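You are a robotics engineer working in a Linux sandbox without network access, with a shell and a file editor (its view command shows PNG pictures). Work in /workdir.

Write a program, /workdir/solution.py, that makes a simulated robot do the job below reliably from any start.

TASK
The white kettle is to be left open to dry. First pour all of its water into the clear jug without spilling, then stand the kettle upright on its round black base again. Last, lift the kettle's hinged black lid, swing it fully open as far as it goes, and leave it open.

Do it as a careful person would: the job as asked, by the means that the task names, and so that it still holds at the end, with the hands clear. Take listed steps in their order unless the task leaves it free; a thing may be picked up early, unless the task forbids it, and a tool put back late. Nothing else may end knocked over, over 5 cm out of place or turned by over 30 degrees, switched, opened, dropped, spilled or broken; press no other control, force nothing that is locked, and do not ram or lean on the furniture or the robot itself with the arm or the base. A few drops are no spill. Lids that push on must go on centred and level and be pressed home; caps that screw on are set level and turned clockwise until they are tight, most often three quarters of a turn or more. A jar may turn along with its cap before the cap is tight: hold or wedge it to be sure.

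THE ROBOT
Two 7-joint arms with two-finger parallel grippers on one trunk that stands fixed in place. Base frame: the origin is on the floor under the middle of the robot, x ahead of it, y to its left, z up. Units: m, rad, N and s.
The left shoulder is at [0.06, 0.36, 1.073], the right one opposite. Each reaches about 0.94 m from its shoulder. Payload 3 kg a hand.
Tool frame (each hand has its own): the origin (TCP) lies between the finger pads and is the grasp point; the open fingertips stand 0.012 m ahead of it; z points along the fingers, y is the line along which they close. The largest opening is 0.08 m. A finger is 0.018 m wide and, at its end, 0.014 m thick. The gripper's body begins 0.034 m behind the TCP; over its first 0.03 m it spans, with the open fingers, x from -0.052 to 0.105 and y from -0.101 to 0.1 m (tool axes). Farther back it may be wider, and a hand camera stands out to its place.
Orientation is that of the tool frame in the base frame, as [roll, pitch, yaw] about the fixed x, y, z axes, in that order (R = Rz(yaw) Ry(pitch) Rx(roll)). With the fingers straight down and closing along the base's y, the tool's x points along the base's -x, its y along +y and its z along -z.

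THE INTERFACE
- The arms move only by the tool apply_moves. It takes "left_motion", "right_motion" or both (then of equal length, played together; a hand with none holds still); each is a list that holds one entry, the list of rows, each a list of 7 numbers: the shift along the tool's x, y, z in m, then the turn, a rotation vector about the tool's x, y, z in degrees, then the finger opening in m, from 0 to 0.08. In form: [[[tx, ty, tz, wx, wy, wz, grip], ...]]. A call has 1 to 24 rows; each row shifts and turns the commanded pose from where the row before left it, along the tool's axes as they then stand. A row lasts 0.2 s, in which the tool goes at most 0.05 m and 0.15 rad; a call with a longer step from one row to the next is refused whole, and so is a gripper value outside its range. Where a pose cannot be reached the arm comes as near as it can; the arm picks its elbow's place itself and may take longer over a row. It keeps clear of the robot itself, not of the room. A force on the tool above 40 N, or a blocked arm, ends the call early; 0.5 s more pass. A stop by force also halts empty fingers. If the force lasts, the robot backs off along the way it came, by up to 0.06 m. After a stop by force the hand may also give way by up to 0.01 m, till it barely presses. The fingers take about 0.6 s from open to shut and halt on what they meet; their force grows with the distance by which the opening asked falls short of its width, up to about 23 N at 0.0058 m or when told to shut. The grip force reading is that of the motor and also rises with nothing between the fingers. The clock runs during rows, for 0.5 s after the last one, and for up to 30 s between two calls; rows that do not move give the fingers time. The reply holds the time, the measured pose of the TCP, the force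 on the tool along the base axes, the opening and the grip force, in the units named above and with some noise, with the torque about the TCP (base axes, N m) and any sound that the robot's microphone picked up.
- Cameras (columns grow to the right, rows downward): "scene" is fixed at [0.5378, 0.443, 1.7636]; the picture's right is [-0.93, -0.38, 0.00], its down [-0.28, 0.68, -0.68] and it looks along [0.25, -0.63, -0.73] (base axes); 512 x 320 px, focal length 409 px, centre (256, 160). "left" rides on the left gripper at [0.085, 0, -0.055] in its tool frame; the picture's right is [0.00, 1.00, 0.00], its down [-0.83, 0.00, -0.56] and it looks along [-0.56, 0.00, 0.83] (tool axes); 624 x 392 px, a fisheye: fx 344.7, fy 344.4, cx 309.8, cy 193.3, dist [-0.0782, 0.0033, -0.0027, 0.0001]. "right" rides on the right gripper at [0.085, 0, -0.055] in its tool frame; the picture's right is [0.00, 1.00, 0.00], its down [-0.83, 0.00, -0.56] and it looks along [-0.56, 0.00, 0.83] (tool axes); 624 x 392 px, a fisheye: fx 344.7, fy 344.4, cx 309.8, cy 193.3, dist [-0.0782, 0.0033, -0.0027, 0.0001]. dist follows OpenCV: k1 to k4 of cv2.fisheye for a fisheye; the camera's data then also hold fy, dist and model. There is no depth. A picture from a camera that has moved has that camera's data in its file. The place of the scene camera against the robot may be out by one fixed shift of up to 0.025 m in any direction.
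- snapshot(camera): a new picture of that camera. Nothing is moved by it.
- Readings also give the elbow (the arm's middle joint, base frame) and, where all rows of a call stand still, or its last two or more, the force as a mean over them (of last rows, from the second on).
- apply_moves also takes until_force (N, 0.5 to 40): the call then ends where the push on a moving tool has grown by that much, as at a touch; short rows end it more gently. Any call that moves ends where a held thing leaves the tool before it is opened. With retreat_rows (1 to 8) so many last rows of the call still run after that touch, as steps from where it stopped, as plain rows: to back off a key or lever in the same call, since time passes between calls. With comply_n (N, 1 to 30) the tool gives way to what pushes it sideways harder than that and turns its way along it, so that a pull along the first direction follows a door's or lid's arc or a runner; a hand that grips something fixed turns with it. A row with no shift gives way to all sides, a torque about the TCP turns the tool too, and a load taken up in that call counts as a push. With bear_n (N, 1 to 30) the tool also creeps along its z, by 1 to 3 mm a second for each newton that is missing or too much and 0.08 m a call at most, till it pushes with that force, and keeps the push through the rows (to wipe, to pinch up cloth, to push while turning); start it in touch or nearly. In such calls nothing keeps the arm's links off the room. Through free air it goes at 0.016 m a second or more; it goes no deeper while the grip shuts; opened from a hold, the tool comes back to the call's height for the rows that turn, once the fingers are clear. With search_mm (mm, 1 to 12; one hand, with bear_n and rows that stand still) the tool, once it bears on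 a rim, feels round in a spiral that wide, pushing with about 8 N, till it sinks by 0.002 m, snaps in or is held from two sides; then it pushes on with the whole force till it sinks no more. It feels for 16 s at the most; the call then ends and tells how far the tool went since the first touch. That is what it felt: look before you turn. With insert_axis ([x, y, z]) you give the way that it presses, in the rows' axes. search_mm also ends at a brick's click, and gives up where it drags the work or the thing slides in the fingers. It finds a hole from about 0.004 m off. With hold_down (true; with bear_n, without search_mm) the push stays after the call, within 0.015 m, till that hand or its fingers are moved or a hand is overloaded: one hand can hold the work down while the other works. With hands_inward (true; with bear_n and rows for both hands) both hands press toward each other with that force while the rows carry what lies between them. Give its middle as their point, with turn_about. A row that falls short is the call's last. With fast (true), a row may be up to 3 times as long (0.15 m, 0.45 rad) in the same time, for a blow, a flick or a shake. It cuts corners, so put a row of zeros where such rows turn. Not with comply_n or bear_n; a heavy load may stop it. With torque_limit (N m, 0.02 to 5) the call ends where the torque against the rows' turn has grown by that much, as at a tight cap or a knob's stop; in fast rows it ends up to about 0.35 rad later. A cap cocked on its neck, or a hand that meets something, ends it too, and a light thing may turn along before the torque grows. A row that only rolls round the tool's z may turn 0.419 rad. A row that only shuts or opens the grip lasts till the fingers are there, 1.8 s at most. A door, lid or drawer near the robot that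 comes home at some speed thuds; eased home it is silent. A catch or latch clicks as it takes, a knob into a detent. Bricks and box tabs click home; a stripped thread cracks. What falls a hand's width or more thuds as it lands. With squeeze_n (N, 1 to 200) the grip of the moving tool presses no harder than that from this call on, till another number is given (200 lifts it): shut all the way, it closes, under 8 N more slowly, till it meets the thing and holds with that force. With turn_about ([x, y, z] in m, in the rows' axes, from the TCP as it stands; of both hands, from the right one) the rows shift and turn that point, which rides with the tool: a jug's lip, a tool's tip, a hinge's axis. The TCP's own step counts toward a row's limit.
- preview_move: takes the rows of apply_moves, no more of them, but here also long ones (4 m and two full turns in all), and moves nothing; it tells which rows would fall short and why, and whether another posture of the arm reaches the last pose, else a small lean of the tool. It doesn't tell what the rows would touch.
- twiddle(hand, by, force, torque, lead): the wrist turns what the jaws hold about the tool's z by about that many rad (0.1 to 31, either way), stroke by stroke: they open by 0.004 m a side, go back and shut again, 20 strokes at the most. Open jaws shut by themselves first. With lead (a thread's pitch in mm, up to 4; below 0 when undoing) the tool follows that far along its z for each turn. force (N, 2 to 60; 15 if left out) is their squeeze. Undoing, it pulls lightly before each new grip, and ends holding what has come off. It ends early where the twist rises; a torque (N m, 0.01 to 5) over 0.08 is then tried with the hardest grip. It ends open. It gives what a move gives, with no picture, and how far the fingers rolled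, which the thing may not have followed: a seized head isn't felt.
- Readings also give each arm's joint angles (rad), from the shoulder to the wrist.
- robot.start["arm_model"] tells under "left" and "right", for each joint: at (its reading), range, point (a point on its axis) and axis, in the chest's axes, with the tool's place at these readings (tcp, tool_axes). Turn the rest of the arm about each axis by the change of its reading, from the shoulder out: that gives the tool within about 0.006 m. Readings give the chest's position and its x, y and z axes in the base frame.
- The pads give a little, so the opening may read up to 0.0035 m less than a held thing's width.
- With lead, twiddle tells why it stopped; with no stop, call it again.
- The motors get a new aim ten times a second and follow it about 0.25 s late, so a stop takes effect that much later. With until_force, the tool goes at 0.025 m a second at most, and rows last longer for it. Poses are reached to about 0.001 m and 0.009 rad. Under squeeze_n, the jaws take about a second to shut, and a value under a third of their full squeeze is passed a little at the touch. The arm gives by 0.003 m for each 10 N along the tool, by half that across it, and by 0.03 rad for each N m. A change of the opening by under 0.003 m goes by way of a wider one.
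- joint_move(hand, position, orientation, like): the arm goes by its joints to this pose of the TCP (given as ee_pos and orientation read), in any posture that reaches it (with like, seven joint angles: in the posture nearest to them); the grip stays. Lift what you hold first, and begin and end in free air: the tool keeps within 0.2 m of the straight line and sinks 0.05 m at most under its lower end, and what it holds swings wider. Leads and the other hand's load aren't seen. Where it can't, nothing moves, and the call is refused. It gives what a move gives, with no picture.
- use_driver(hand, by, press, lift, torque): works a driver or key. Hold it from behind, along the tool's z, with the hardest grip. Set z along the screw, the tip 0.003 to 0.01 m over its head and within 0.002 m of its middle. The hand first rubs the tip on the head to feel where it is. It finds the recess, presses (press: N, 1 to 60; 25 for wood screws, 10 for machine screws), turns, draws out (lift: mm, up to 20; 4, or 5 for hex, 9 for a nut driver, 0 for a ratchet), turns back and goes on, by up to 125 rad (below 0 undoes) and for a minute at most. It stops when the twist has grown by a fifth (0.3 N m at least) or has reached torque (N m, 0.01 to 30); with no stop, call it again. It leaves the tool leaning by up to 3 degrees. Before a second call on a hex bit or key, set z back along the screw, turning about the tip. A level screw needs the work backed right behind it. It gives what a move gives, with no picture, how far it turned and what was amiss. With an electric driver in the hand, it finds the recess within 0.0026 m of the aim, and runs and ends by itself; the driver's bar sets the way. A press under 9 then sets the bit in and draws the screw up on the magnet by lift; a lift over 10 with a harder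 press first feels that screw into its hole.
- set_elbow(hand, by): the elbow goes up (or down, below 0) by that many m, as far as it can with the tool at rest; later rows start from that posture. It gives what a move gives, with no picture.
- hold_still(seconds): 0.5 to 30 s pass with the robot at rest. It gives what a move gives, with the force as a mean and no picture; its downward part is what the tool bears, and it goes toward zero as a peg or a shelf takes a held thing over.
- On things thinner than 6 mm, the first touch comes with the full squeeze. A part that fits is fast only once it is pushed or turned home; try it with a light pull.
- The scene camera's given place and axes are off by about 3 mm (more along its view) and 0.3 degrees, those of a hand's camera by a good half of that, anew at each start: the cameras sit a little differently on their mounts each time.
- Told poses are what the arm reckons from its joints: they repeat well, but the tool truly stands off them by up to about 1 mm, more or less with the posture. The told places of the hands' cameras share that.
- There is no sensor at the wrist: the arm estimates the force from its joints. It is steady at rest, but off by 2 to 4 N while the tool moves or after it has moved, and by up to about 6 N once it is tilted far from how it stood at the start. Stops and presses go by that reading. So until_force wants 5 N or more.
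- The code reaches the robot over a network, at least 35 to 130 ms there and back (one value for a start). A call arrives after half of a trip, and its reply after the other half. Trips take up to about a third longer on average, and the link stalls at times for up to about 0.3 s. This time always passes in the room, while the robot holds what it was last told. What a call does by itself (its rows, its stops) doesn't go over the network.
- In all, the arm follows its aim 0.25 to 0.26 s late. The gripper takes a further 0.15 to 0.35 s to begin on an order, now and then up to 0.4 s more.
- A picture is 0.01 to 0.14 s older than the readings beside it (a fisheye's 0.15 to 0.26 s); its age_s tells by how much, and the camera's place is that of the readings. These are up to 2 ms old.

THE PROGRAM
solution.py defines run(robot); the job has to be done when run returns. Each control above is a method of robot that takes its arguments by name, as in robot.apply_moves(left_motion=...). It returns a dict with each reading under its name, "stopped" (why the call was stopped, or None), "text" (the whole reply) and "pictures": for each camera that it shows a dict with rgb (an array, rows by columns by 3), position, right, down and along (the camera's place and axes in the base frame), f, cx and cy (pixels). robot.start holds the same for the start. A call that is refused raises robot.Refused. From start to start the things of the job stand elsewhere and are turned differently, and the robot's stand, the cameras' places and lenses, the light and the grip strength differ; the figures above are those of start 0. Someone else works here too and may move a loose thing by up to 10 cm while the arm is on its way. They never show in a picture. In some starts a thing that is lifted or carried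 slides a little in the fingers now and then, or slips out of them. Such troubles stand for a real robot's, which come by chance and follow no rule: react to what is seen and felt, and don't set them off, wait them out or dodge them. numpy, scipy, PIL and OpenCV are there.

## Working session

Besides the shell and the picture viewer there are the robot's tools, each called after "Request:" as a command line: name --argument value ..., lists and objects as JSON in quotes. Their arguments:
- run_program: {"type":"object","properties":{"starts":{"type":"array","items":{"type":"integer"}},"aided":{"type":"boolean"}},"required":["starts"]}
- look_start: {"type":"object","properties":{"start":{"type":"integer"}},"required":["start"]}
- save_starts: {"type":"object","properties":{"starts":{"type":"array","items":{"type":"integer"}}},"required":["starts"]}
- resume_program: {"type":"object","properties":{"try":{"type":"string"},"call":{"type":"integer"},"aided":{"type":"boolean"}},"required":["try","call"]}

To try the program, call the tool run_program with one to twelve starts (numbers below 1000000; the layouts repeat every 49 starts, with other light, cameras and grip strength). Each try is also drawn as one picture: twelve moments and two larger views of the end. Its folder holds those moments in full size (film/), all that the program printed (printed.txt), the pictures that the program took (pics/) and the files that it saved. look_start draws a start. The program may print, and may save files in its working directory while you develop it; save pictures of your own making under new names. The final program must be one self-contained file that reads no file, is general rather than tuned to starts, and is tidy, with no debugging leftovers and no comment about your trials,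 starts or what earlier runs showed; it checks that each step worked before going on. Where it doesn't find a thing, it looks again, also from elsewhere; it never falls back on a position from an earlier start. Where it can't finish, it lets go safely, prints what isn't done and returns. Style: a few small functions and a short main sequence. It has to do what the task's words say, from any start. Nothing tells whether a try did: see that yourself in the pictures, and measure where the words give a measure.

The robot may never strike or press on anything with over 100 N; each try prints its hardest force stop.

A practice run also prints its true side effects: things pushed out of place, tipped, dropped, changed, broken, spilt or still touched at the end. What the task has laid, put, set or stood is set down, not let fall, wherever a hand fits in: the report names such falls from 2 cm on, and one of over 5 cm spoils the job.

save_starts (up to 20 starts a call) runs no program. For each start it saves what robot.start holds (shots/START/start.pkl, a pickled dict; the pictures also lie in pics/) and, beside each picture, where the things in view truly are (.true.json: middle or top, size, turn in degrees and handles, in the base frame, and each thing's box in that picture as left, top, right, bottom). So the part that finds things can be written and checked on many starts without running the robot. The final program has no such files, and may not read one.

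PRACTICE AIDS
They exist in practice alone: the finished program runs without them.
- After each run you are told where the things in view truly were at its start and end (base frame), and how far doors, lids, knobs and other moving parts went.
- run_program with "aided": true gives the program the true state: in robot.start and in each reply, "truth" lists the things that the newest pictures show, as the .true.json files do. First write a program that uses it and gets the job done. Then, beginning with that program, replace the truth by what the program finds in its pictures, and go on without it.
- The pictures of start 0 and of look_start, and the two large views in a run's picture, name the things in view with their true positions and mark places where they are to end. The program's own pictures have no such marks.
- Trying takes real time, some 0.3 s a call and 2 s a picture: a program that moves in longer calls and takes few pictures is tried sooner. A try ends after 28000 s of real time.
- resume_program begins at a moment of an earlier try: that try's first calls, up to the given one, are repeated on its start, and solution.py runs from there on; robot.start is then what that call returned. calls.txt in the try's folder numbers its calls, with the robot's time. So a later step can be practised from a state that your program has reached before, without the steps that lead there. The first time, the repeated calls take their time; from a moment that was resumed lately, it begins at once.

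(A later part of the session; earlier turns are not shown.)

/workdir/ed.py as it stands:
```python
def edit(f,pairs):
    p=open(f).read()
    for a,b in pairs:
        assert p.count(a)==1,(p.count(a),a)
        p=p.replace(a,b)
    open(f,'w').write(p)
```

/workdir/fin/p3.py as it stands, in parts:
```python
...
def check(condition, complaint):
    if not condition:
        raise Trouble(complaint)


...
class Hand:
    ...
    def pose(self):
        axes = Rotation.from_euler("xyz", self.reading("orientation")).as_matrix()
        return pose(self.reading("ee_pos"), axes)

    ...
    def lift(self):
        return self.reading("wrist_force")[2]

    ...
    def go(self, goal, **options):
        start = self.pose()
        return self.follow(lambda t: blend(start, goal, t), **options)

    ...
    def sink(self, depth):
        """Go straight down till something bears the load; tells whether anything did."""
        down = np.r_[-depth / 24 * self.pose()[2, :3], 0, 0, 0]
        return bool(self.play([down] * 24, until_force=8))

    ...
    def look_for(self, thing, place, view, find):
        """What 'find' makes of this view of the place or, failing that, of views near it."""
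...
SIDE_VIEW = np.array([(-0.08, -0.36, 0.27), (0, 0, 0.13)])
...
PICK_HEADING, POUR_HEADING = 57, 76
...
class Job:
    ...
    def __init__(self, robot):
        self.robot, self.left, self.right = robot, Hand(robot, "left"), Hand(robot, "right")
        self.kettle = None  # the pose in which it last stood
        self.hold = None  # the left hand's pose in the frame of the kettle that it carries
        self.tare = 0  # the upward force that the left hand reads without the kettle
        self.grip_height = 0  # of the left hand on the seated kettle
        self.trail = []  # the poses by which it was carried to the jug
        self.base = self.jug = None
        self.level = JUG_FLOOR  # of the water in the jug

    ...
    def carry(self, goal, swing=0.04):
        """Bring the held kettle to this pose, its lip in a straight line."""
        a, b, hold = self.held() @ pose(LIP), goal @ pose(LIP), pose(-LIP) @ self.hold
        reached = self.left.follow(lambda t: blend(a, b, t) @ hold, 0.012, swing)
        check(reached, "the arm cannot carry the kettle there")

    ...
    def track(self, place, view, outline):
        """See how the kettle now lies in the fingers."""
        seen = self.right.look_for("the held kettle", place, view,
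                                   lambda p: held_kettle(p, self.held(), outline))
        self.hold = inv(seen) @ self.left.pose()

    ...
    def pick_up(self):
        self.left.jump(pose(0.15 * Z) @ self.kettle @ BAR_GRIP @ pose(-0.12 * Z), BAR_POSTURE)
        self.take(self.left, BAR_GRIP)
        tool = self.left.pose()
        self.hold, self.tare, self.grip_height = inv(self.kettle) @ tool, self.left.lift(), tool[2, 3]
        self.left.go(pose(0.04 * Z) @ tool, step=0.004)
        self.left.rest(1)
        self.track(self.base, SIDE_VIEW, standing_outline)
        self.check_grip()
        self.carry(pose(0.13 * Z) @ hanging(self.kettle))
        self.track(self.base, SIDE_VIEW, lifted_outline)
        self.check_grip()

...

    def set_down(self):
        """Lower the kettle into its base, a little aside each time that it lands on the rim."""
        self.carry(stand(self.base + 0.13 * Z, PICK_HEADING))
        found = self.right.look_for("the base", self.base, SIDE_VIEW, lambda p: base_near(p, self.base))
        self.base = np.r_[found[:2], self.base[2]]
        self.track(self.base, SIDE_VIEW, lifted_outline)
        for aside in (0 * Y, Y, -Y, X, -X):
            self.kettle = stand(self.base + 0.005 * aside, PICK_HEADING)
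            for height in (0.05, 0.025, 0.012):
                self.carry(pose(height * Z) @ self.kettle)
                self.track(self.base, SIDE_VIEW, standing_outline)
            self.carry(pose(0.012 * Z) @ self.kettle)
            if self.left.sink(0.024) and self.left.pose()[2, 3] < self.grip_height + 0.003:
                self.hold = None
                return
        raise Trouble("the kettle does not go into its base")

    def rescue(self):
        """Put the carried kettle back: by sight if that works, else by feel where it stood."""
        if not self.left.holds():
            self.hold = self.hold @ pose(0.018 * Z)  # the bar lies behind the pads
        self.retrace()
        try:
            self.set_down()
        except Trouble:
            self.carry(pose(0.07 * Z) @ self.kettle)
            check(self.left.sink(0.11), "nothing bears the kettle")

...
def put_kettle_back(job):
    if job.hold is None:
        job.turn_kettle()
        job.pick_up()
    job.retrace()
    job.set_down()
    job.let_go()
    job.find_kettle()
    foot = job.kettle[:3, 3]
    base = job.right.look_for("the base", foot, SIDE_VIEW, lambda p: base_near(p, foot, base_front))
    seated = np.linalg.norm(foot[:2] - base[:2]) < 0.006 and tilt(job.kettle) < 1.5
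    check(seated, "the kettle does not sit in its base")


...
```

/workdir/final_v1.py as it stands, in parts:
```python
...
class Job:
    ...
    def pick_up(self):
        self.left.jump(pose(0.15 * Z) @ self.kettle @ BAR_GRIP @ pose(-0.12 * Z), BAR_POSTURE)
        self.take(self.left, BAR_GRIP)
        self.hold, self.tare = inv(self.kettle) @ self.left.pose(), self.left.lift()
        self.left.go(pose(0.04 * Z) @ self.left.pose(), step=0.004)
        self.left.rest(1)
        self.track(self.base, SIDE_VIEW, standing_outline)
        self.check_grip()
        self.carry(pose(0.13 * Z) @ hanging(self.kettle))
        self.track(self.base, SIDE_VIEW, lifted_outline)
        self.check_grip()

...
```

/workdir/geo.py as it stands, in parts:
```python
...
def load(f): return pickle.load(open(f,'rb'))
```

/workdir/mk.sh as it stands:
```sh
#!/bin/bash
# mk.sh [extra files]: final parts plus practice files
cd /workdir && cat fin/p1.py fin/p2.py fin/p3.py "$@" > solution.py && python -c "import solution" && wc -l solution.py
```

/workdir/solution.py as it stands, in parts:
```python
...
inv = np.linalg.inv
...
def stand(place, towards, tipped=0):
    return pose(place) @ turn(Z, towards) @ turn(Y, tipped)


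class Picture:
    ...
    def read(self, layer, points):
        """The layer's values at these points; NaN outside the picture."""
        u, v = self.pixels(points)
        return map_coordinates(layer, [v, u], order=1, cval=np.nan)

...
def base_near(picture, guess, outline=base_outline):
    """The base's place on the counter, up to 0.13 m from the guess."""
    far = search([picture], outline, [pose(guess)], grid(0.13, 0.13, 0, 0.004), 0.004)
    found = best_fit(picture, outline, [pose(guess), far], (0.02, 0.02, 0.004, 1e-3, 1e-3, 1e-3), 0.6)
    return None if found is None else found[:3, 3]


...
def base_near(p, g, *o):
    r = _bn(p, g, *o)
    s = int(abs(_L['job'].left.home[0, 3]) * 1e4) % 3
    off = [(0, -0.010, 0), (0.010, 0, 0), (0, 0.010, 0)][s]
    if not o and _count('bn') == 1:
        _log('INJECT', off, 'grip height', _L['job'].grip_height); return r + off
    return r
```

Request:
run_program --starts '[152,141,142,143]' --aided true

```text
start 152: the program ran to its end; ended at 209 s after 97 calls; force stops 0; side effects: none; picture: runs/022_start152/film.png
truly, at the start (base frame, m): kettle middle [0.78, -0.183, 0.914], turned -90.0 degrees; water jug middle [0.875, 0.198, 0.905], turned 20.0 degrees; kettle lid middle [0.781, -0.155, 1.015], turned to -0.0 degrees (shut 0.0, open 82.0)
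truly, at the end (base frame, m): kettle middle [0.763, -0.174, 0.914], turned -123.0 degrees; water jug middle [0.875, 0.198, 0.905], turned 21.0 degrees; kettle lid middle [0.751, -0.192, 1.072], turned to 82.0 degrees (shut 0.0, open 82.0); kettle switch middle [0.668, -0.141, 0.838], turned to 0.0 degrees (shut 0.0, open 14.0); kettle base middle [0.78, -0.152, 0.811], turned -90.0 degrees; mug middle [0.65, 0.03, 0.847], turned -80.0 degrees
truly, parts that move: kettle lid turns from 0 (shut) to 82 (open) degrees: -0 at the start, -0 to 82 on the way, 82 at the end; kettle switch turns from 0 (shut) to 14 (open) degrees: 0 at the start, 0 to 0 on the way, 0 at the end
The water is in the jug, and the kettle stands open on its base.

start 141: the program ran to its end; ended at 212 s after 97 calls; force stops 0; side effects: none; picture: runs/022_start141/film.png
truly, at the start (base frame, m): kettle middle [0.73, -0.184, 0.914], turned -90.0 degrees; water jug middle [0.81, 0.164, 0.905], turned 1.0 degrees; kettle lid middle [0.73, -0.156, 1.015], turned to -0.0 degrees (shut 0.0, open 82.0)
truly, at the end (base frame, m): kettle middle [0.714, -0.183, 0.914], turned -122.0 degrees; water jug middle [0.81, 0.164, 0.905], turned 1.0 degrees; kettle lid middle [0.703, -0.201, 1.072], turned to 82.0 degrees (shut 0.0, open 82.0); kettle switch middle [0.62, -0.151, 0.838], turned to 0.0 degrees (shut 0.0, open 14.0); kettle base middle [0.73, -0.152, 0.811], turned -90.0 degrees; mug middle [0.6, 0.03, 0.847], turned -80.0 degrees
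truly, parts that move: kettle lid turns from 0 (shut) to 82 (open) degrees: -0 at the start, -0 to 82 on the way, 82 at the end; kettle switch turns from 0 (shut) to 14 (open) degrees: 0 at the start, 0 to 0 on the way, 0 at the end
The water is in the jug, and the kettle stands open on its base.

start 142: the program ran to its end; ended at 272 s after 132 calls; force stops 0; side effects: none; picture: runs/022_start142/film.png
truly, at the start (base frame, m): kettle middle [0.78, -0.184, 0.914], turned -90.0 degrees; water jug middle [0.907, 0.152, 0.905], turned -74.0 degrees; kettle lid middle [0.78, -0.156, 1.015], turned to -0.0 degrees (shut 0.0, open 82.0)
truly, at the end (base frame, m): kettle middle [0.766, -0.177, 0.914], turned -123.0 degrees; water jug middle [0.907, 0.152, 0.905], turned -74.0 degrees; kettle base top [0.78, -0.152, 0.817], turned 180.0 degrees; kettle lid middle [0.754, -0.196, 1.072], turned to 82.0 degrees (shut 0.0, open 82.0); kettle switch middle [0.672, -0.144, 0.838], turned to 0.0 degrees (shut 0.0, open 14.0); kettle base middle [0.78, -0.152, 0.811], turned -90.0 degrees; mug middle [0.65, 0.03, 0.847], turned -80.0 degrees
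truly, parts that move: kettle lid turns from 0 (shut) to 82 (open) degrees: -0 at the start, -0 to 82 on the way, 82 at the end; kettle switch turns from 0 (shut) to 14 (open) degrees: 0 at the start, 0 to 0 on the way, 0 at the end
Trouble: the kettle does not sit in its base
The water is in the jug, and the kettle stands open on its base.

start 143: the program ran to its end; ended at 214 s after 100 calls; force stops 0; side effects: none; picture: runs/022_start143/film.png
truly, at the start (base frame, m): kettle middle [0.73, -0.183, 0.914], turned -90.0 degrees; water jug middle [0.856, 0.193, 0.905], turned -157.0 degrees; kettle lid middle [0.731, -0.155, 1.015], turned to -0.0 degrees (shut 0.0, open 82.0)
truly, at the end (base frame, m): kettle middle [0.714, -0.183, 0.914], turned -122.0 degrees; water jug middle [0.856, 0.193, 0.905], turned -157.0 degrees; kettle lid middle [0.703, -0.202, 1.072], turned to 81.9 degrees (shut 0.0, open 82.0); kettle switch middle [0.619, -0.153, 0.838], turned to 0.0 degrees (shut 0.0, open 14.0); kettle base middle [0.73, -0.152, 0.811], turned -90.0 degrees; mug middle [0.6, 0.03, 0.847], turned -80.0 degrees
truly, parts that move: kettle lid turns from 0 (shut) to 82 (open) degrees: -0 at the start, -0 to 82 on the way, 81.9 at the end; kettle switch turns from 0 (shut) to 14 (open) degrees: 0 at the start, 0 to 0 on the way, 0 at the end
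The water is in the jug, and the kettle stands open on its base.
```

```bash
cd /workdir && for s in 152 141 142 143; do echo == $s; sed -n '/INJECT/,$p' runs/022_start$s/log.txt | grep -E 'INJECT|STOP|_kettle K|base_near' | cut -c1-215 | head -22; done
```

```text
== 152
154.4 INJECT (0, 0.01, 0) grip height 0.9955
154.4 #71 held_kettle K [ 0.7636 -0.1831  0.9176] head 55.8 tilt 11.6 ERR [0.7, -2.5, -0.1, -0.2, -0.3, -1.0] lip [2.2, -1.8, 0.3] hold [-1.2, 0.4, -1.1, 2.3, 0.1, 0.6] share 0.87
157.8 #73 held_kettle K [ 0.7818 -0.1441  0.8503] head 57.2 tilt 0.6 ERR [3.2, -3.7, 1.6, -0.4, -0.8, -0.9] lip [3.0, -1.6, 2.7] hold [-1.6, -0.6, -0.5, 2.3, 0.8, 0.8] share 0.71
160.1 #75 held_kettle K [ 0.7838 -0.1445  0.8265] head 57.0 tilt 0.7 ERR [0.9, -3.4, 1.9, -0.4, 0.0, -0.4] lip [2.5, -0.4, 1.9] hold [-1.0, -0.7, 0.8, 1.9, 1.7, 1.1] share 0.72
162.1 #77 held_kettle K [ 0.7823 -0.1424  0.813 ] head 57.2 tilt 0.4 ERR [0.1, -2.8, 2.2, -0.4, 0.2, -0.3] lip [1.9, -0.2, 1.9] hold [-0.7, -0.7, 1.2, 2.2, 2.0, 1.2] share 0.74
167.5   #79 apply_moves left [0.7339, -0.2168, 0.9971] F [-0.8, -6.2, -9.9] w 0.0238 23.6 q [0.4, 1.0, 0.4, 1.2, -2.8, 0.7, -2.2] STOP stopped in row 15 (left hand): the force on the tool changed by as much as was a
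178.0 #84 standing_kettle K [ 0.7831 -0.147   0.8   ] head 56.0 tilt 0.5 ERR [2.0, -1.8, 0.1, -0.3, 0.2, -0.2] lip [2.2, 1.6, -0.1] share 0.85
178.0 #85 base_near [ 0.7829 -0.1519  0.8   ] share 1.00
183.1 #87 standing_kettle K [ 0.7819 -0.1485  0.8018] head 56.6 tilt 0.5 ERR [0.1, -1.6, 2.0, -0.4, -0.1, 0.3] lip [-0.5, -0.1, 2.1] share 0.97
208.9 #97 standing_kettle K [ 0.7803 -0.1482  0.8044] head 57.2 tilt 0.8 ERR [-0.4, -0.5, 4.7, -0.5, -0.5, 0.1] lip [-2.4, -0.9, 5.3] share 0.97
== 141
155.7 INJECT (0, -0.01, 0) grip height 0.995
155.7 #71 held_kettle K [ 0.716  -0.1805  0.9173] head 56.1 tilt 9.3 ERR [2.5, -1.0, -0.2, -0.2, -0.4, -0.6] lip [1.3, 0.3, 0.2] hold [-0.9, 0.2, -1.4, 3.2, 0.8, 0.3] share 0.90
159.3 #73 held_kettle K [ 0.7309 -0.1659  0.8489] head 56.9 tilt 0.9 ERR [-0.4, -1.9, 0.6, -0.2, 0.1, -0.4] lip [1.4, -1.0, 0.5] hold [-1.9, -0.2, -0.4, 2.7, 1.5, 0.2] share 0.70
161.6 #75 held_kettle K [ 0.7307 -0.1633  0.8252] head 57.3 tilt 0.6 ERR [-3.7, -2.5, 0.3, -0.5, 1.2, -0.1] lip [1.0, -0.0, -1.3] hold [-1.5, -0.5, 1.0, 2.8, 2.2, 0.7] share 0.76
163.7 #77 held_kettle K [ 0.7317 -0.162   0.811 ] head 56.6 tilt 0.2 ERR [-1.2, -3.3, 0.7, -0.7, 0.6, -0.6] lip [1.7, -0.0, -0.1] hold [-0.9, 0.1, 1.0, 2.7, 2.3, 0.5] share 0.71
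169.1   #79 apply_moves left [0.6839, -0.2341, 0.9948] F [-2.1, -0.5, -0.6] w 0.0238 29.4 q [0.4, 0.9, 0.5, 1.4, -2.7, 0.9, -2.2] STOP stopped in row 14 (left hand): the force on the tool changed by as much as was a
180.3 #84 standing_kettle K [ 0.7324 -0.1572  0.7994] head 57.4 tilt 0.3 ERR [0.7, -2.1, -0.1, -0.2, -0.2, -0.6] lip [1.9, -1.1, 0.1] share 0.86
180.3 #85 base_near [ 0.7313 -0.1535  0.7996] share 1.00
185.6 #87 standing_kettle K [ 0.7301 -0.1575  0.8007] head 57.7 tilt 0.1 ERR [-0.8, -0.3, 1.1, -0.1, -0.3, -0.3] lip [-0.7, -2.0, 1.6] share 0.97
211.9 #97 standing_kettle K [ 0.7299 -0.1575  0.8012] head 57.6 tilt 0.2 ERR [-0.8, -0.1, 1.7, -0.1, -0.4, -0.3] lip [-1.2, -2.1, 2.3] share 0.95
== 142
162.5 INJECT (0.01, 0, 0) grip height 0.9943
162.5 #75 held_kettle K [ 0.7551 -0.196   0.911 ] head 54.7 tilt 14.7 ERR [3.0, -0.8, -0.4, -0.1, -0.3, -0.6] lip [2.0, 0.7, -0.5] hold [-0.0, -0.3, -1.3, 3.9, 0.8, 2.7] share 0.87
166.0 #77 held_kettle K [ 0.788  -0.1549  0.8466] head 57.1 tilt 1.0 ERR [1.0, -2.1, -0.1, -0.1, -0.1, -0.7] lip [2.6, -0.7, -0.0] hold [-0.9, -2.2, -0.1, 4.1, 1.7, 2.9] share 0.70
168.3 #79 held_kettle K [ 0.7893 -0.1538  0.8235] head 57.8 tilt 0.8 ERR [-2.3, -1.9, -0.7, -0.4, 0.8, -0.2] lip [1.1, 0.2, -1.8] hold [-1.2, -1.9, 0.7, 3.7, 2.4, 3.6] share 0.75
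170.4 #81 held_kettle K [ 0.7894 -0.1523  0.8089] head 57.1 tilt 0.6 ERR [-3.1, -0.1, -0.5, 0.1, 1.1, 0.3] lip [0.5, 0.9, -2.1] hold [-0.5, -1.9, 1.1, 3.7, 3.0, 4.0] share 0.75
176.1   #83 apply_moves left [0.7392, -0.2247, 0.9944] F [-0.7, 4.1, -7.1] w 0.0238 23.1 q [0.6, 1.0, 0.2, 1.1, -2.8, 0.7, -2.0] STOP stopped in row 16 (left hand): the force on the tool changed by as much as was as
186.9 #88 standing_kettle K [ 0.7902 -0.15    0.7998] head 59.1 tilt 1.1 ERR [0.7, -0.5, -1.7, -0.1, 0.4, -0.1] lip [1.5, 1.6, -2.1] share 0.91
186.9 #89 base_near [ 0.7802 -0.1536  0.7997] share 1.00
189.5 #91 standing_kettle K [ 0.7906 -0.1497  0.7998] head 58.9 tilt 1.2 ERR [1.2, -0.7, -1.6, -0.1, 0.3, -0.4] lip [1.7, 1.6, -2.0] share 0.92
189.5 #92 standing_kettle K [ 0.7907 -0.1497  0.7999] head 58.9 tilt 1.3 ERR [1.2, -0.8, -1.5, -0.2, 0.2, -0.4] lip [1.6, 1.4, -1.8] share 0.92
210.7 #100 held_kettle K [ 0.7861 -0.1545  0.8366] head 58.7 tilt 0.6 ERR [1.2, -1.8, -0.7, -0.2, -0.3, -0.7] lip [2.0, -0.9, -0.3] hold [-2.5, -1.1, -0.8, 0.6, 1.2, -0.6] share 0.79
214.3 #102 held_kettle K [ 0.7596 -0.2011  0.9099] head 58.6 tilt 16.8 ERR [4.5, 0.1, -0.8, 0.0, -0.2, -0.7] lip [2.5, 2.4, -1.6] hold [1.0, -0.1, -1.4, 0.6, 1.4, -1.0] share 0.90
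217.9 #105 base_near [ 0.7805 -0.1519  0.7977] share 0.95
217.9 #106 held_kettle K [ 0.7878 -0.1546  0.925 ] head 57.3 tilt 1.0 ERR [2.0, -0.0, -2.5, 0.1, 0.4, -0.6] lip [2.6, 2.3, -3.0] hold [0.6, -0.1, -2.2, 0.7, 1.9, -0.5] share 0.88
221.3 #108 held_kettle K [ 0.7801 -0.1549  0.8501] head 57.5 tilt 0.4 ERR [0.3, -1.8, 0.1, -0.5, 0.2, -0.4] lip [1.0, 0.5, -0.2] hold [-1.8, -1.0, 0.4, 0.4, 2.2, -0.3] share 0.73
223.6 #110 held_kettle K [ 0.7803 -0.1512  0.8233] head 57.0 tilt 0.2 ERR [-1.2, -0.8, -0.2, -0.3, 0.5, -0.0] lip [0.2, 0.7, -0.9] hold [-2.1, -1.0, 0.6, 0.4, 2.3, -0.2] share 0.76
225.6 #112 held_kettle K [ 0.7797 -0.1514  0.8097] head 57.1 tilt 0.3 ERR [-2.6, -1.4, -0.2, -0.3, 1.1, -0.2] lip [1.1, 0.9, -1.7] hold [-1.7, -1.2, 1.0, 0.5, 2.8, -0.1] share 0.69
231.0   #114 apply_moves left [0.7322, -0.2241, 0.9943] F [0.9, 6.2, -6.3] w 0.0238 22.8 q [0.7, 1.0, 0.1, 1.1, -2.6, 0.6, -2.1] STOP stopped in row 15 (left hand): the force on the tool changed by as much as was as
241.8 #119 standing_kettle K [ 0.7838 -0.1503  0.7982] head 56.4 tilt 0.2 ERR [1.0, -0.4, -1.8, -0.2, 0.2, -0.4] lip [1.1, 1.2, -2.1] share 0.86
241.8 #120 base_near [ 0.7805 -0.1525  0.7984] share 1.00
246.9 #122 standing_kettle K [ 0.7812 -0.1517  0.7996] head 57.0 tilt 0.3 ERR [-1.5, 1.0, -0.5, -0.4, 0.2, 0.3] lip [-2.8, 0.9, -0.8] share 0.95
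272.2 #132 standing_kettle K [ 0.7809 -0.1516  0.8012] head 56.8 tilt 0.3 ERR [-1.1, 1.4, 1.6, -0.2, -0.3, 0.0] lip [-3.0, -0.8, 2.0] share 0.97
== 143
159.7 INJECT (0, -0.01, 0) grip height 0.9951
159.7 #74 held_kettle K [ 0.7146 -0.1806  0.9159] head 55.9 tilt 9.1 ERR [1.8, -1.9, -0.4, -0.4, -0.2, -0.5] lip [1.7, 0.2, -0.3] hold [-0.7, 0.3, -1.9, 1.7, 0.7, 0.7] share 0.89
163.1 #76 held_kettle K [ 0.7303 -0.1664  0.8479] head 56.9 tilt 0.6 ERR [1.4, -3.5, 0.1, -0.6, -0.6, -0.7] lip [1.6, -1.9, 0.9] hold [-2.4, -0.9, -1.6, 1.5, 1.1, 0.5] share 0.70
165.2 #78 held_kettle K [ 0.7323 -0.1655  0.824 ] head 57.6 tilt 1.0 ERR [-1.9, -3.0, 0.2, -0.6, 0.5, -0.4] lip [1.2, -0.8, -0.5] hold [-1.7, -1.1, -0.1, 1.4, 2.1, 1.1] share 0.76
167.2 #80 held_kettle K [ 0.7307 -0.164   0.8096] head 57.0 tilt 0.5 ERR [-1.9, -3.4, 0.2, -0.7, 0.5, -0.3] lip [1.2, -0.7, -0.5] hold [-1.5, -1.0, 0.1, 1.2, 2.4, 1.1] share 0.73
172.2   #82 apply_moves left [0.6827, -0.2352, 0.995] F [-0.4, 0.8, -4.7] w 0.0238 28.5 q [0.5, 0.9, 0.4, 1.4, -2.6, 0.8, -2.2] STOP stopped in row 13 (left hand): the force on the tool changed by as much as was ask
183.3 #87 standing_kettle K [ 0.7311 -0.1582  0.7989] head 58.8 tilt 0.4 ERR [0.7, -2.5, -0.5, -0.3, -0.3, -0.5] lip [1.4, -1.4, -0.0] share 0.84
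183.3 #88 base_near [ 0.7313 -0.1539  0.7992] share 1.00
188.2 #90 standing_kettle K [ 0.7284 -0.1586  0.8011] head 59.2 tilt 0.3 ERR [-1.1, -0.4, 1.7, -0.3, -0.4, -0.1] lip [-1.8, -2.1, 2.3] share 0.94
213.8 #100 standing_kettle K [ 0.7293 -0.1579  0.802 ] head 58.5 tilt 0.4 ERR [-1.9, 0.2, 2.4, -0.2, -0.3, 0.0] lip [-2.5, -2.0, 2.8] share 0.94
```

```bash
cd /workdir && python - <<'EOF'
from ed import edit
p=open('fin/p3.py').read()
a=p.index("    def set_down(self):"); b=p.index("    def rescue(self):")
p=p[:a]+'''    def set_down(self):
        """Lower the kettle into its base: by sight, and the last bit by feel."""
        self.carry(stand(self.base + 0.13 * Z, PICK_HEADING))
        found = self.right.look_for("the base", self.base, SIDE_VIEW, lambda p: base_near(p, self.base))
        self.base = np.r_[found[:2], self.base[2]]
        self.kettle = stand(self.base, PICK_HEADING)
        self.track(self.base, SIDE_VIEW, lifted_outline)
        for height in (0.05, 0.025, 0.012):
            self.carry(pose(height * Z) @ self.kettle)
            self.track(self.base, SIDE_VIEW, standing_outline)
        self.carry(pose(0.012 * Z) @ self.kettle)
        check(self.left.sink(0.024), "the base does not bear the kettle")
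        self.hold = None

'''+p[b:]
open('fin/p3.py','w').write(p)
edit('fin/p3.py',[
("""        self.grip_height = 0  # of the left hand on the seated kettle
""",""),
("""        tool = self.left.pose()
        self.hold, self.tare, self.grip_height = inv(self.kettle) @ tool, self.left.lift(), tool[2, 3]
        self.left.go(pose(0.04 * Z) @ tool, step=0.004)
""","""        self.hold, self.tare = inv(self.kettle) @ self.left.pose(), self.left.lift()
        self.left.go(pose(0.04 * Z) @ self.left.pose(), step=0.004)
"""),
("base[:2]) < 0.006 and","base[:2]) < 0.007 and"),
])
EOF
./mk.sh && diff final_v1.py solution.py; python -m pyflakes solution.py 2>&1 | head; awk 'length>105' solution.py
```

```text
748 solution.py
656c656
<         """Lower the kettle into its base, a little aside each time that it lands on the rim."""
---
>         """Lower the kettle into its base: by sight, and the last bit by feel."""
659a660
>         self.kettle = stand(self.base, PICK_HEADING)
661,667c662,663
<         for aside in (0 * Y, Y, -Y, X, -X):
<             self.kettle = stand(self.base + 0.003 * aside, PICK_HEADING)
<             for height in (0.05, 0.025, 0.012):
<                 self.carry(pose(height * Z) @ self.kettle)
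<                 self.track(self.base, SIDE_VIEW, standing_outline)
<             self.carry(pose(0.012 * Z) @ self.kettle)
<             borne = self.left.sink(0.024)
---
>         for height in (0.05, 0.025, 0.012):
>             self.carry(pose(height * Z) @ self.kettle)
669,672c665,667
<             if borne and apply(self.held(), 0.016 * Z)[2] - self.base[2] < 0.02:
<                 self.hold = None
<                 return
<         raise Trouble("the kettle does not go into its base")
---
>         self.carry(pose(0.012 * Z) @ self.kettle)
>         check(self.left.sink(0.024), "the base does not bear the kettle")
>         self.hold = None
715c710
<     seated = np.linalg.norm(foot[:2] - base[:2]) < 0.006 and tilt(job.kettle) < 1.5
---
>     seated = np.linalg.norm(foot[:2] - base[:2]) < 0.007 and tilt(job.kettle) < 1.5
python3.13: No module named pyflakes
    step = np.maximum(np.linalg.norm(apply(where, rows[:, :3]) - picture.eye, axis=1) / picture.f, 0.0007)
```

Request:
run_program --starts '[201,202,203,204,205,206,207,208,209,210,211,212]' --aided false

```text
start 201: the program ran to its end; ended at 210 s after 97 calls; force stops 0; side effects: none; picture: runs/023_start201/film.png
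truly, at the start (base frame, m): kettle middle [0.78, -0.183, 0.914], turned -90.0 degrees; water jug middle [0.875, 0.198, 0.905], turned 20.0 degrees; kettle lid middle [0.781, -0.155, 1.015], turned to -0.0 degrees (shut 0.0, open 82.0)
truly, at the end (base frame, m): kettle middle [0.765, -0.174, 0.914], turned -122.0 degrees; water jug middle [0.875, 0.198, 0.905], turned 21.0 degrees; kettle lid middle [0.754, -0.193, 1.072], turned to 82.0 degrees (shut 0.0, open 82.0); kettle switch middle [0.671, -0.143, 0.838], turned to 0.0 degrees (shut 0.0, open 14.0); kettle base middle [0.78, -0.152, 0.811], turned -90.0 degrees; mug middle [0.65, 0.03, 0.847], turned -80.0 degrees
truly, parts that move: kettle lid turns from 0 (shut) to 82 (open) degrees: -0 at the start, -0 to 82 on the way, 82 at the end; kettle switch turns from 0 (shut) to 14 (open) degrees: 0 at the start, 0 to 0 on the way, 0 at the end
The water is in the jug, and the kettle stands open on its base.

start 202: the program ran to its end; ended at 217 s after 97 calls; force stops 0; side effects: none; picture: runs/023_start202/film.png
truly, at the start (base frame, m): kettle middle [0.78, -0.184, 0.914], turned -90.0 degrees; water jug middle [0.882, 0.127, 0.905], turned -92.0 degrees; kettle lid middle [0.78, -0.156, 1.015], turned to -0.0 degrees (shut 0.0, open 82.0)
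truly, at the end (base frame, m): kettle middle [0.762, -0.177, 0.914], turned -123.0 degrees; water jug middle [0.882, 0.127, 0.905], turned -92.0 degrees; kettle base top [0.78, -0.152, 0.817], turned 180.0 degrees; kettle lid middle [0.751, -0.196, 1.072], turned to 82.0 degrees (shut 0.0, open 82.0); kettle switch middle [0.668, -0.145, 0.838], turned to 0.0 degrees (shut 0.0, open 14.0); kettle base middle [0.78, -0.152, 0.811], turned -90.0 degrees; mug middle [0.65, 0.03, 0.847], turned -80.0 degrees
truly, parts that move: kettle lid turns from 0 (shut) to 82 (open) degrees: -0 at the start, -0 to 82 on the way, 82 at the end; kettle switch turns from 0 (shut) to 14 (open) degrees: 0 at the start, 0 to 0 on the way, 0 at the end
The water is in the jug, and the kettle stands open on its base.

start 203: the program ran to its end; ended at 210 s after 97 calls; force stops 0; side effects: none; picture: runs/023_start203/film.png
truly, at the start (base frame, m): kettle middle [0.78, -0.183, 0.914], turned -90.0 degrees; water jug middle [0.84, 0.108, 0.905], turned 155.0 degrees; kettle lid middle [0.781, -0.155, 1.015], turned to -0.0 degrees (shut 0.0, open 82.0)
truly, at the end (base frame, m): kettle middle [0.767, -0.181, 0.914], turned -124.0 degrees; water jug middle [0.84, 0.108, 0.905], turned 155.0 degrees; kettle lid middle [0.755, -0.199, 1.072], turned to 82.0 degrees (shut 0.0, open 82.0); kettle switch middle [0.673, -0.147, 0.838], turned to 0.0 degrees (shut 0.0, open 14.0); kettle base middle [0.78, -0.152, 0.811], turned -90.0 degrees; mug middle [0.65, 0.03, 0.847], turned -80.0 degrees
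truly, parts that move: kettle lid turns from 0 (shut) to 82 (open) degrees: -0 at the start, -0 to 82 on the way, 82 at the end; kettle switch turns from 0 (shut) to 14 (open) degrees: 0 at the start, 0 to 0 on the way, 0 at the end
The water is in the jug, and the kettle stands open on its base.

start 204: the program ran to its end; ended at 208 s after 97 calls; force stops 0; side effects: none; picture: runs/023_start204/film.png
truly, at the start (base frame, m): kettle middle [0.78, -0.184, 0.914], turned -90.0 degrees; water jug middle [0.84, 0.124, 0.905], turned -31.0 degrees; kettle lid middle [0.78, -0.156, 1.015], turned to -0.0 degrees (shut 0.0, open 82.0)
truly, at the end (base frame, m): kettle middle [0.764, -0.178, 0.914], turned -123.0 degrees; water jug middle [0.84, 0.124, 0.905], turned -31.0 degrees; kettle lid middle [0.753, -0.197, 1.072], turned to 82.0 degrees (shut 0.0, open 82.0); kettle switch middle [0.67, -0.146, 0.838], turned to 0.0 degrees (shut 0.0, open 14.0); kettle base middle [0.78, -0.152, 0.811], turned -90.0 degrees; mug middle [0.65, 0.03, 0.847], turned -80.0 degrees
truly, parts that move: kettle lid turns from 0 (shut) to 82 (open) degrees: -0 at the start, -0 to 82 on the way, 82 at the end; kettle switch turns from 0 (shut) to 14 (open) degrees: 0 at the start, 0 to 0 on the way, 0 at the end
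The water is in the jug, and the kettle stands open on its base.

start 205: the program ran to its end; ended at 219 s after 99 calls; force stops 0; side effects: none; picture: runs/023_start205/film.png
truly, at the start (base frame, m): kettle middle [0.78, -0.183, 0.914], turned -90.0 degrees; water jug middle [0.852, 0.19, 0.905], turned -179.0 degrees; kettle lid middle [0.781, -0.155, 1.015], turned to -0.0 degrees (shut 0.0, open 82.0)
truly, at the end (base frame, m): kettle middle [0.764, -0.177, 0.914], turned -122.0 degrees; water jug middle [0.852, 0.19, 0.905], turned -179.0 degrees; kettle base top [0.78, -0.152, 0.817], turned 180.0 degrees; kettle lid middle [0.753, -0.196, 1.072], turned to 82.0 degrees (shut 0.0, open 82.0); kettle switch middle [0.669, -0.146, 0.838], turned to 0.0 degrees (shut 0.0, open 14.0); kettle base middle [0.78, -0.152, 0.811], turned -90.0 degrees; mug middle [0.65, 0.03, 0.847], turned -80.0 degrees
truly, parts that move: kettle lid turns from 0 (shut) to 82 (open) degrees: -0 at the start, -0 to 82 on the way, 82 at the end; kettle switch turns from 0 (shut) to 14 (open) degrees: 0 at the start, 0 to 0 on the way, 0 at the end
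The water is in the jug, and the kettle stands open on its base.

start 206: the program ran to its end; ended at 214 s after 97 calls; force stops 0; side effects: none; picture: runs/023_start206/film.png
truly, at the start (base frame, m): kettle middle [0.78, -0.134, 0.914], turned -90.0 degrees; water jug middle [0.855, 0.226, 0.905], turned 8.0 degrees; kettle lid middle [0.781, -0.106, 1.015], turned to -0.0 degrees (shut 0.0, open 82.0)
truly, at the end (base frame, m): kettle middle [0.766, -0.127, 0.914], turned -122.0 degrees; water jug middle [0.855, 0.226, 0.905], turned 8.0 degrees; kettle lid middle [0.754, -0.145, 1.072], turned to 82.0 degrees (shut 0.0, open 82.0); kettle switch middle [0.671, -0.096, 0.838], turned to 0.0 degrees (shut 0.0, open 14.0); kettle base middle [0.78, -0.102, 0.811], turned -90.0 degrees; mug middle [0.65, 0.08, 0.847], turned -80.0 degrees
truly, parts that move: kettle lid turns from 0 (shut) to 82 (open) degrees: -0 at the start, -0 to 82 on the way, 82 at the end; kettle switch turns from 0 (shut) to 14 (open) degrees: 0 at the start, 0 to 0 on the way, 0 at the end
The water is in the jug, and the kettle stands open on its base.

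start 207: the program ran to its end; ended at 209 s after 99 calls; force stops 0; side effects: none; picture: runs/023_start207/film.png
truly, at the start (base frame, m): kettle middle [0.73, -0.183, 0.914], turned -90.0 degrees; water jug middle [0.847, 0.166, 0.905], turned -54.0 degrees; kettle lid middle [0.731, -0.155, 1.015], turned to -0.0 degrees (shut 0.0, open 82.0)
truly, at the end (base frame, m): kettle middle [0.716, -0.176, 0.914], turned -123.0 degrees; water jug middle [0.847, 0.166, 0.905], turned -54.0 degrees; kettle lid middle [0.705, -0.195, 1.072], turned to 82.0 degrees (shut 0.0, open 82.0); kettle switch middle [0.622, -0.144, 0.838], turned to 0.0 degrees (shut 0.0, open 14.0); kettle base middle [0.73, -0.152, 0.811], turned -90.0 degrees; mug middle [0.6, 0.03, 0.847], turned -80.0 degrees
truly, parts that move: kettle lid turns from 0 (shut) to 82 (open) degrees: -0 at the start, -0 to 82 on the way, 82 at the end; kettle switch turns from 0 (shut) to 14 (open) degrees: 0 at the start, 0 to 0 on the way, 0 at the end
The water is in the jug, and the kettle stands open on its base.

start 208: the program ran to its end; ended at 213 s after 99 calls; force stops 0; side effects: none; picture: runs/023_start208/film.png
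truly, at the start (base frame, m): kettle middle [0.73, -0.133, 0.914], turned -90.0 degrees; water jug middle [0.824, 0.236, 0.905], turned -106.0 degrees; kettle lid middle [0.731, -0.105, 1.015], turned to -0.0 degrees (shut 0.0, open 82.0)
truly, at the end (base frame, m): kettle middle [0.714, -0.127, 0.914], turned -123.0 degrees; water jug middle [0.824, 0.236, 0.905], turned -106.0 degrees; kettle lid middle [0.702, -0.146, 1.072], turned to 82.0 degrees (shut 0.0, open 82.0); kettle switch middle [0.62, -0.094, 0.838], turned to 0.0 degrees (shut 0.0, open 14.0); kettle base middle [0.73, -0.102, 0.811], turned -90.0 degrees; mug middle [0.6, 0.08, 0.847], turned -80.0 degrees
truly, parts that move: kettle lid turns from 0 (shut) to 82 (open) degrees: -0 at the start, -0 to 82 on the way, 82 at the end; kettle switch turns from 0 (shut) to 14 (open) degrees: 0 at the start, 0 to 0 on the way, 0 at the end
The water is in the jug, and the kettle stands open on its base.

start 209: the program ran to its end; ended at 209 s after 97 calls; force stops 0; side effects: none; picture: runs/023_start209/film.png
truly, at the start (base frame, m): kettle middle [0.73, -0.134, 0.914], turned -90.0 degrees; water jug middle [0.846, 0.18, 0.905], turned -29.0 degrees; kettle lid middle [0.731, -0.106, 1.015], turned to -0.0 degrees (shut 0.0, open 82.0)
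truly, at the end (base frame, m): kettle middle [0.715, -0.128, 0.914], turned -123.0 degrees; water jug middle [0.846, 0.18, 0.905], turned -29.0 degrees; kettle lid middle [0.704, -0.146, 1.072], turned to 82.0 degrees (shut 0.0, open 82.0); kettle switch middle [0.621, -0.095, 0.838], turned to 0.0 degrees (shut 0.0, open 14.0); kettle base middle [0.73, -0.102, 0.811], turned -90.0 degrees; mug middle [0.6, 0.08, 0.847], turned -80.0 degrees
truly, parts that move: kettle lid turns from 0 (shut) to 82 (open) degrees: -0 at the start, -0 to 82 on the way, 82 at the end; kettle switch turns from 0 (shut) to 14 (open) degrees: 0 at the start, 0 to 0 on the way, 0 at the end
The water is in the jug, and the kettle stands open on its base.

start 210: the program ran to its end; ended at 217 s after 99 calls; force stops 0; side effects: none; picture: runs/023_start210/film.png
truly, at the start (base frame, m): kettle middle [0.73, -0.133, 0.914], turned -90.0 degrees; water jug middle [0.835, 0.263, 0.905], turned -178.0 degrees; kettle lid middle [0.731, -0.105, 1.015], turned to -0.0 degrees (shut 0.0, open 82.0)
truly, at the end (base frame, m): kettle middle [0.713, -0.125, 0.914], turned -123.0 degrees; water jug middle [0.835, 0.263, 0.905], turned -178.0 degrees; kettle lid middle [0.701, -0.144, 1.072], turned to 82.0 degrees (shut 0.0, open 82.0); kettle switch middle [0.618, -0.094, 0.838], turned to 0.0 degrees (shut 0.0, open 14.0); kettle base middle [0.73, -0.102, 0.811], turned -90.0 degrees; mug middle [0.6, 0.08, 0.847], turned -80.0 degrees
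truly, parts that move: kettle lid turns from 0 (shut) to 82 (open) degrees: -0 at the start, -0 to 82 on the way, 82 at the end; kettle switch turns from 0 (shut) to 14 (open) degrees: 0 at the start, 0 to 0 on the way, 0 at the end
The water is in the jug, and the kettle stands open on its base.

start 211: the program ran to its end; ended at 213 s after 100 calls; force stops 0; side effects: none; picture: runs/023_start211/film.png
truly, at the start (base frame, m): kettle middle [0.73, -0.183, 0.914], turned -90.0 degrees; water jug middle [0.789, 0.181, 0.905], turned -116.0 degrees; kettle lid middle [0.731, -0.155, 1.015], turned to -0.0 degrees (shut 0.0, open 82.0)
truly, at the end (base frame, m): kettle middle [0.713, -0.177, 0.914], turned -123.0 degrees; water jug middle [0.789, 0.181, 0.905], turned -116.0 degrees; kettle lid middle [0.702, -0.196, 1.072], turned to 82.0 degrees (shut 0.0, open 82.0); kettle switch middle [0.619, -0.145, 0.838], turned to 0.0 degrees (shut 0.0, open 14.0); kettle base middle [0.73, -0.152, 0.811], turned -90.0 degrees; mug middle [0.6, 0.03, 0.847], turned -80.0 degrees
truly, parts that move: kettle lid turns from 0 (shut) to 82 (open) degrees: -0 at the start, -0 to 82 on the way, 82 at the end; kettle switch turns from 0 (shut) to 14 (open) degrees: 0 at the start, 0 to 0 on the way, 0 at the end
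The water is in the jug, and the kettle stands open on its base.

start 212: the program ran to its end; ended at 206 s after 97 calls; force stops 0; side effects: none; picture: runs/023_start212/film.png
truly, at the start (base frame, m): kettle middle [0.73, -0.134, 0.914], turned -90.0 degrees; water jug middle [0.833, 0.172, 0.905], turned -20.0 degrees; kettle lid middle [0.731, -0.106, 1.015], turned to -0.0 degrees (shut 0.0, open 82.0)
truly, at the end (base frame, m): kettle middle [0.714, -0.127, 0.914], turned -123.0 degrees; water jug middle [0.833, 0.172, 0.905], turned -20.0 degrees; kettle lid middle [0.703, -0.145, 1.072], turned to 82.0 degrees (shut 0.0, open 82.0); kettle switch middle [0.62, -0.095, 0.838], turned to 0.0 degrees (shut 0.0, open 14.0); kettle base middle [0.73, -0.102, 0.811], turned -90.0 degrees; mug middle [0.6, 0.08, 0.847], turned -80.0 degrees
truly, parts that move: kettle lid turns from 0 (shut) to 82 (open) degrees: -0 at the start, -0 to 82 on the way, 82 at the end; kettle switch turns from 0 (shut) to 14 (open) degrees: 0 at the start, 0 to 0 on the way, 0 at the end
The water is in the jug, and the kettle stands open on its base.
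```

View /workdir/runs/023_start203/film.png

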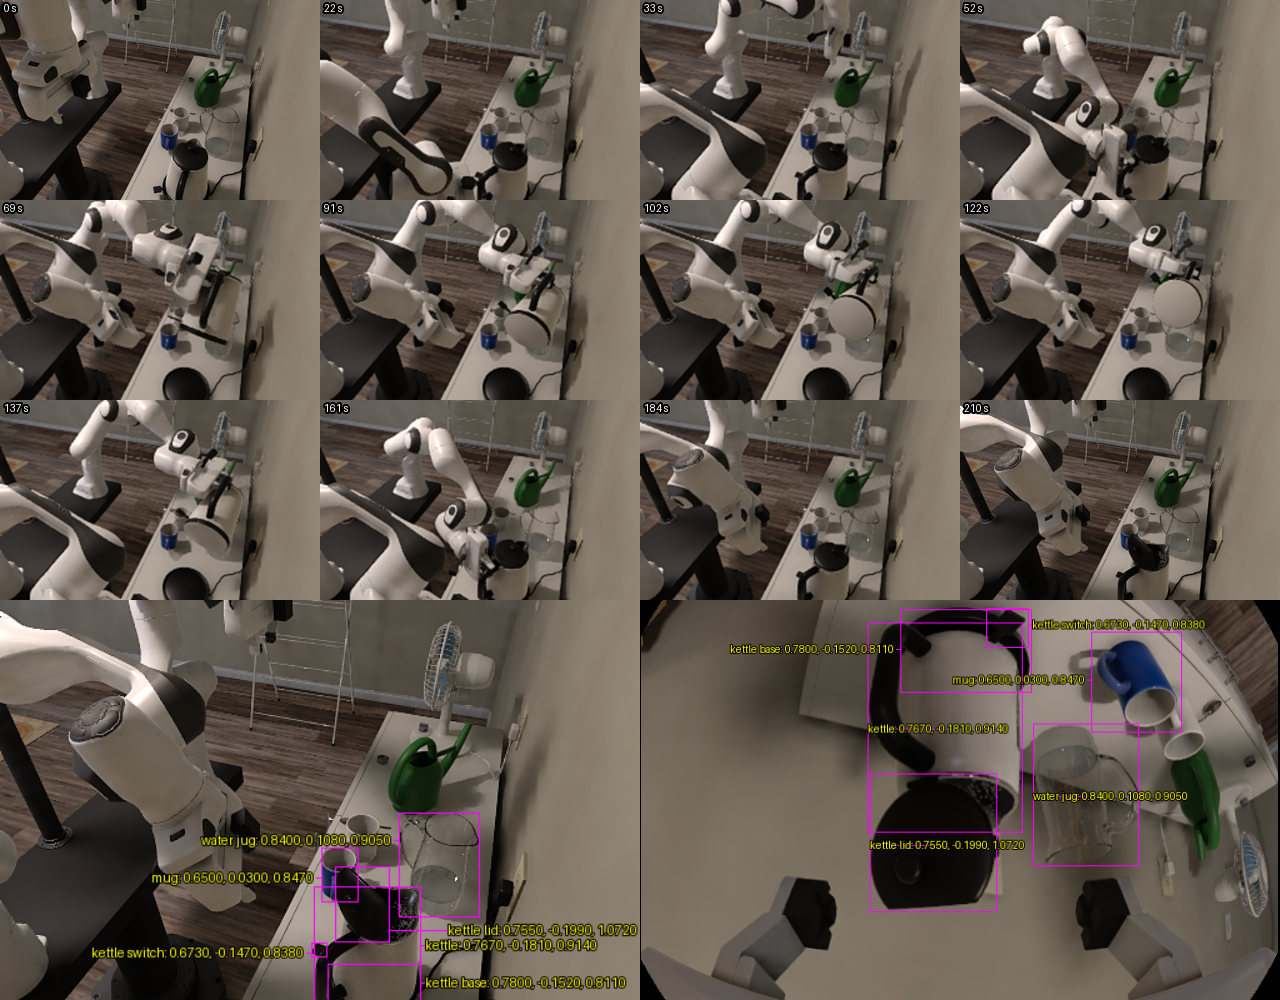

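```bash
cd /workdir && cp solution.py final_v2.py && cat > sheet.py <<'EOF'
import glob, sys, json, numpy as np
from PIL import Image, ImageDraw
runs=sorted(glob.glob('runs/%s_*'%sys.argv[1]))
W=Image.new('RGB',(4*420,((len(runs)+3)//4)*330))
for i,r in enumerate(runs):
    ps=sorted(glob.glob(r+'/pics/*_right.png'))
    # last picture from the pour view = the last one before the base view
    al=[json.load(open(p[:-3]+'json'))['along'] for p in ps]
    k=max(j for j,a in enumerate(al) if a[0]>0.6 and a[1]>0.6 and a[2]>-0.3)
    a=Image.open(ps[k]).rotate(180).crop((200,20,420,350)); b=Image.open(ps[-1]).rotate(180).crop((212,40,412,370))
    x,y=(i%4)*420,(i//4)*330
    W.paste(a,(x,y)); W.paste(b,(x+220,y)); ImageDraw.Draw(W).text((x+4,y+4),r[-3:],fill='yellow')
W.save('sheet_%s.png'%sys.argv[1])
EOF
python sheet.py 023
```

```text
(no output)
```

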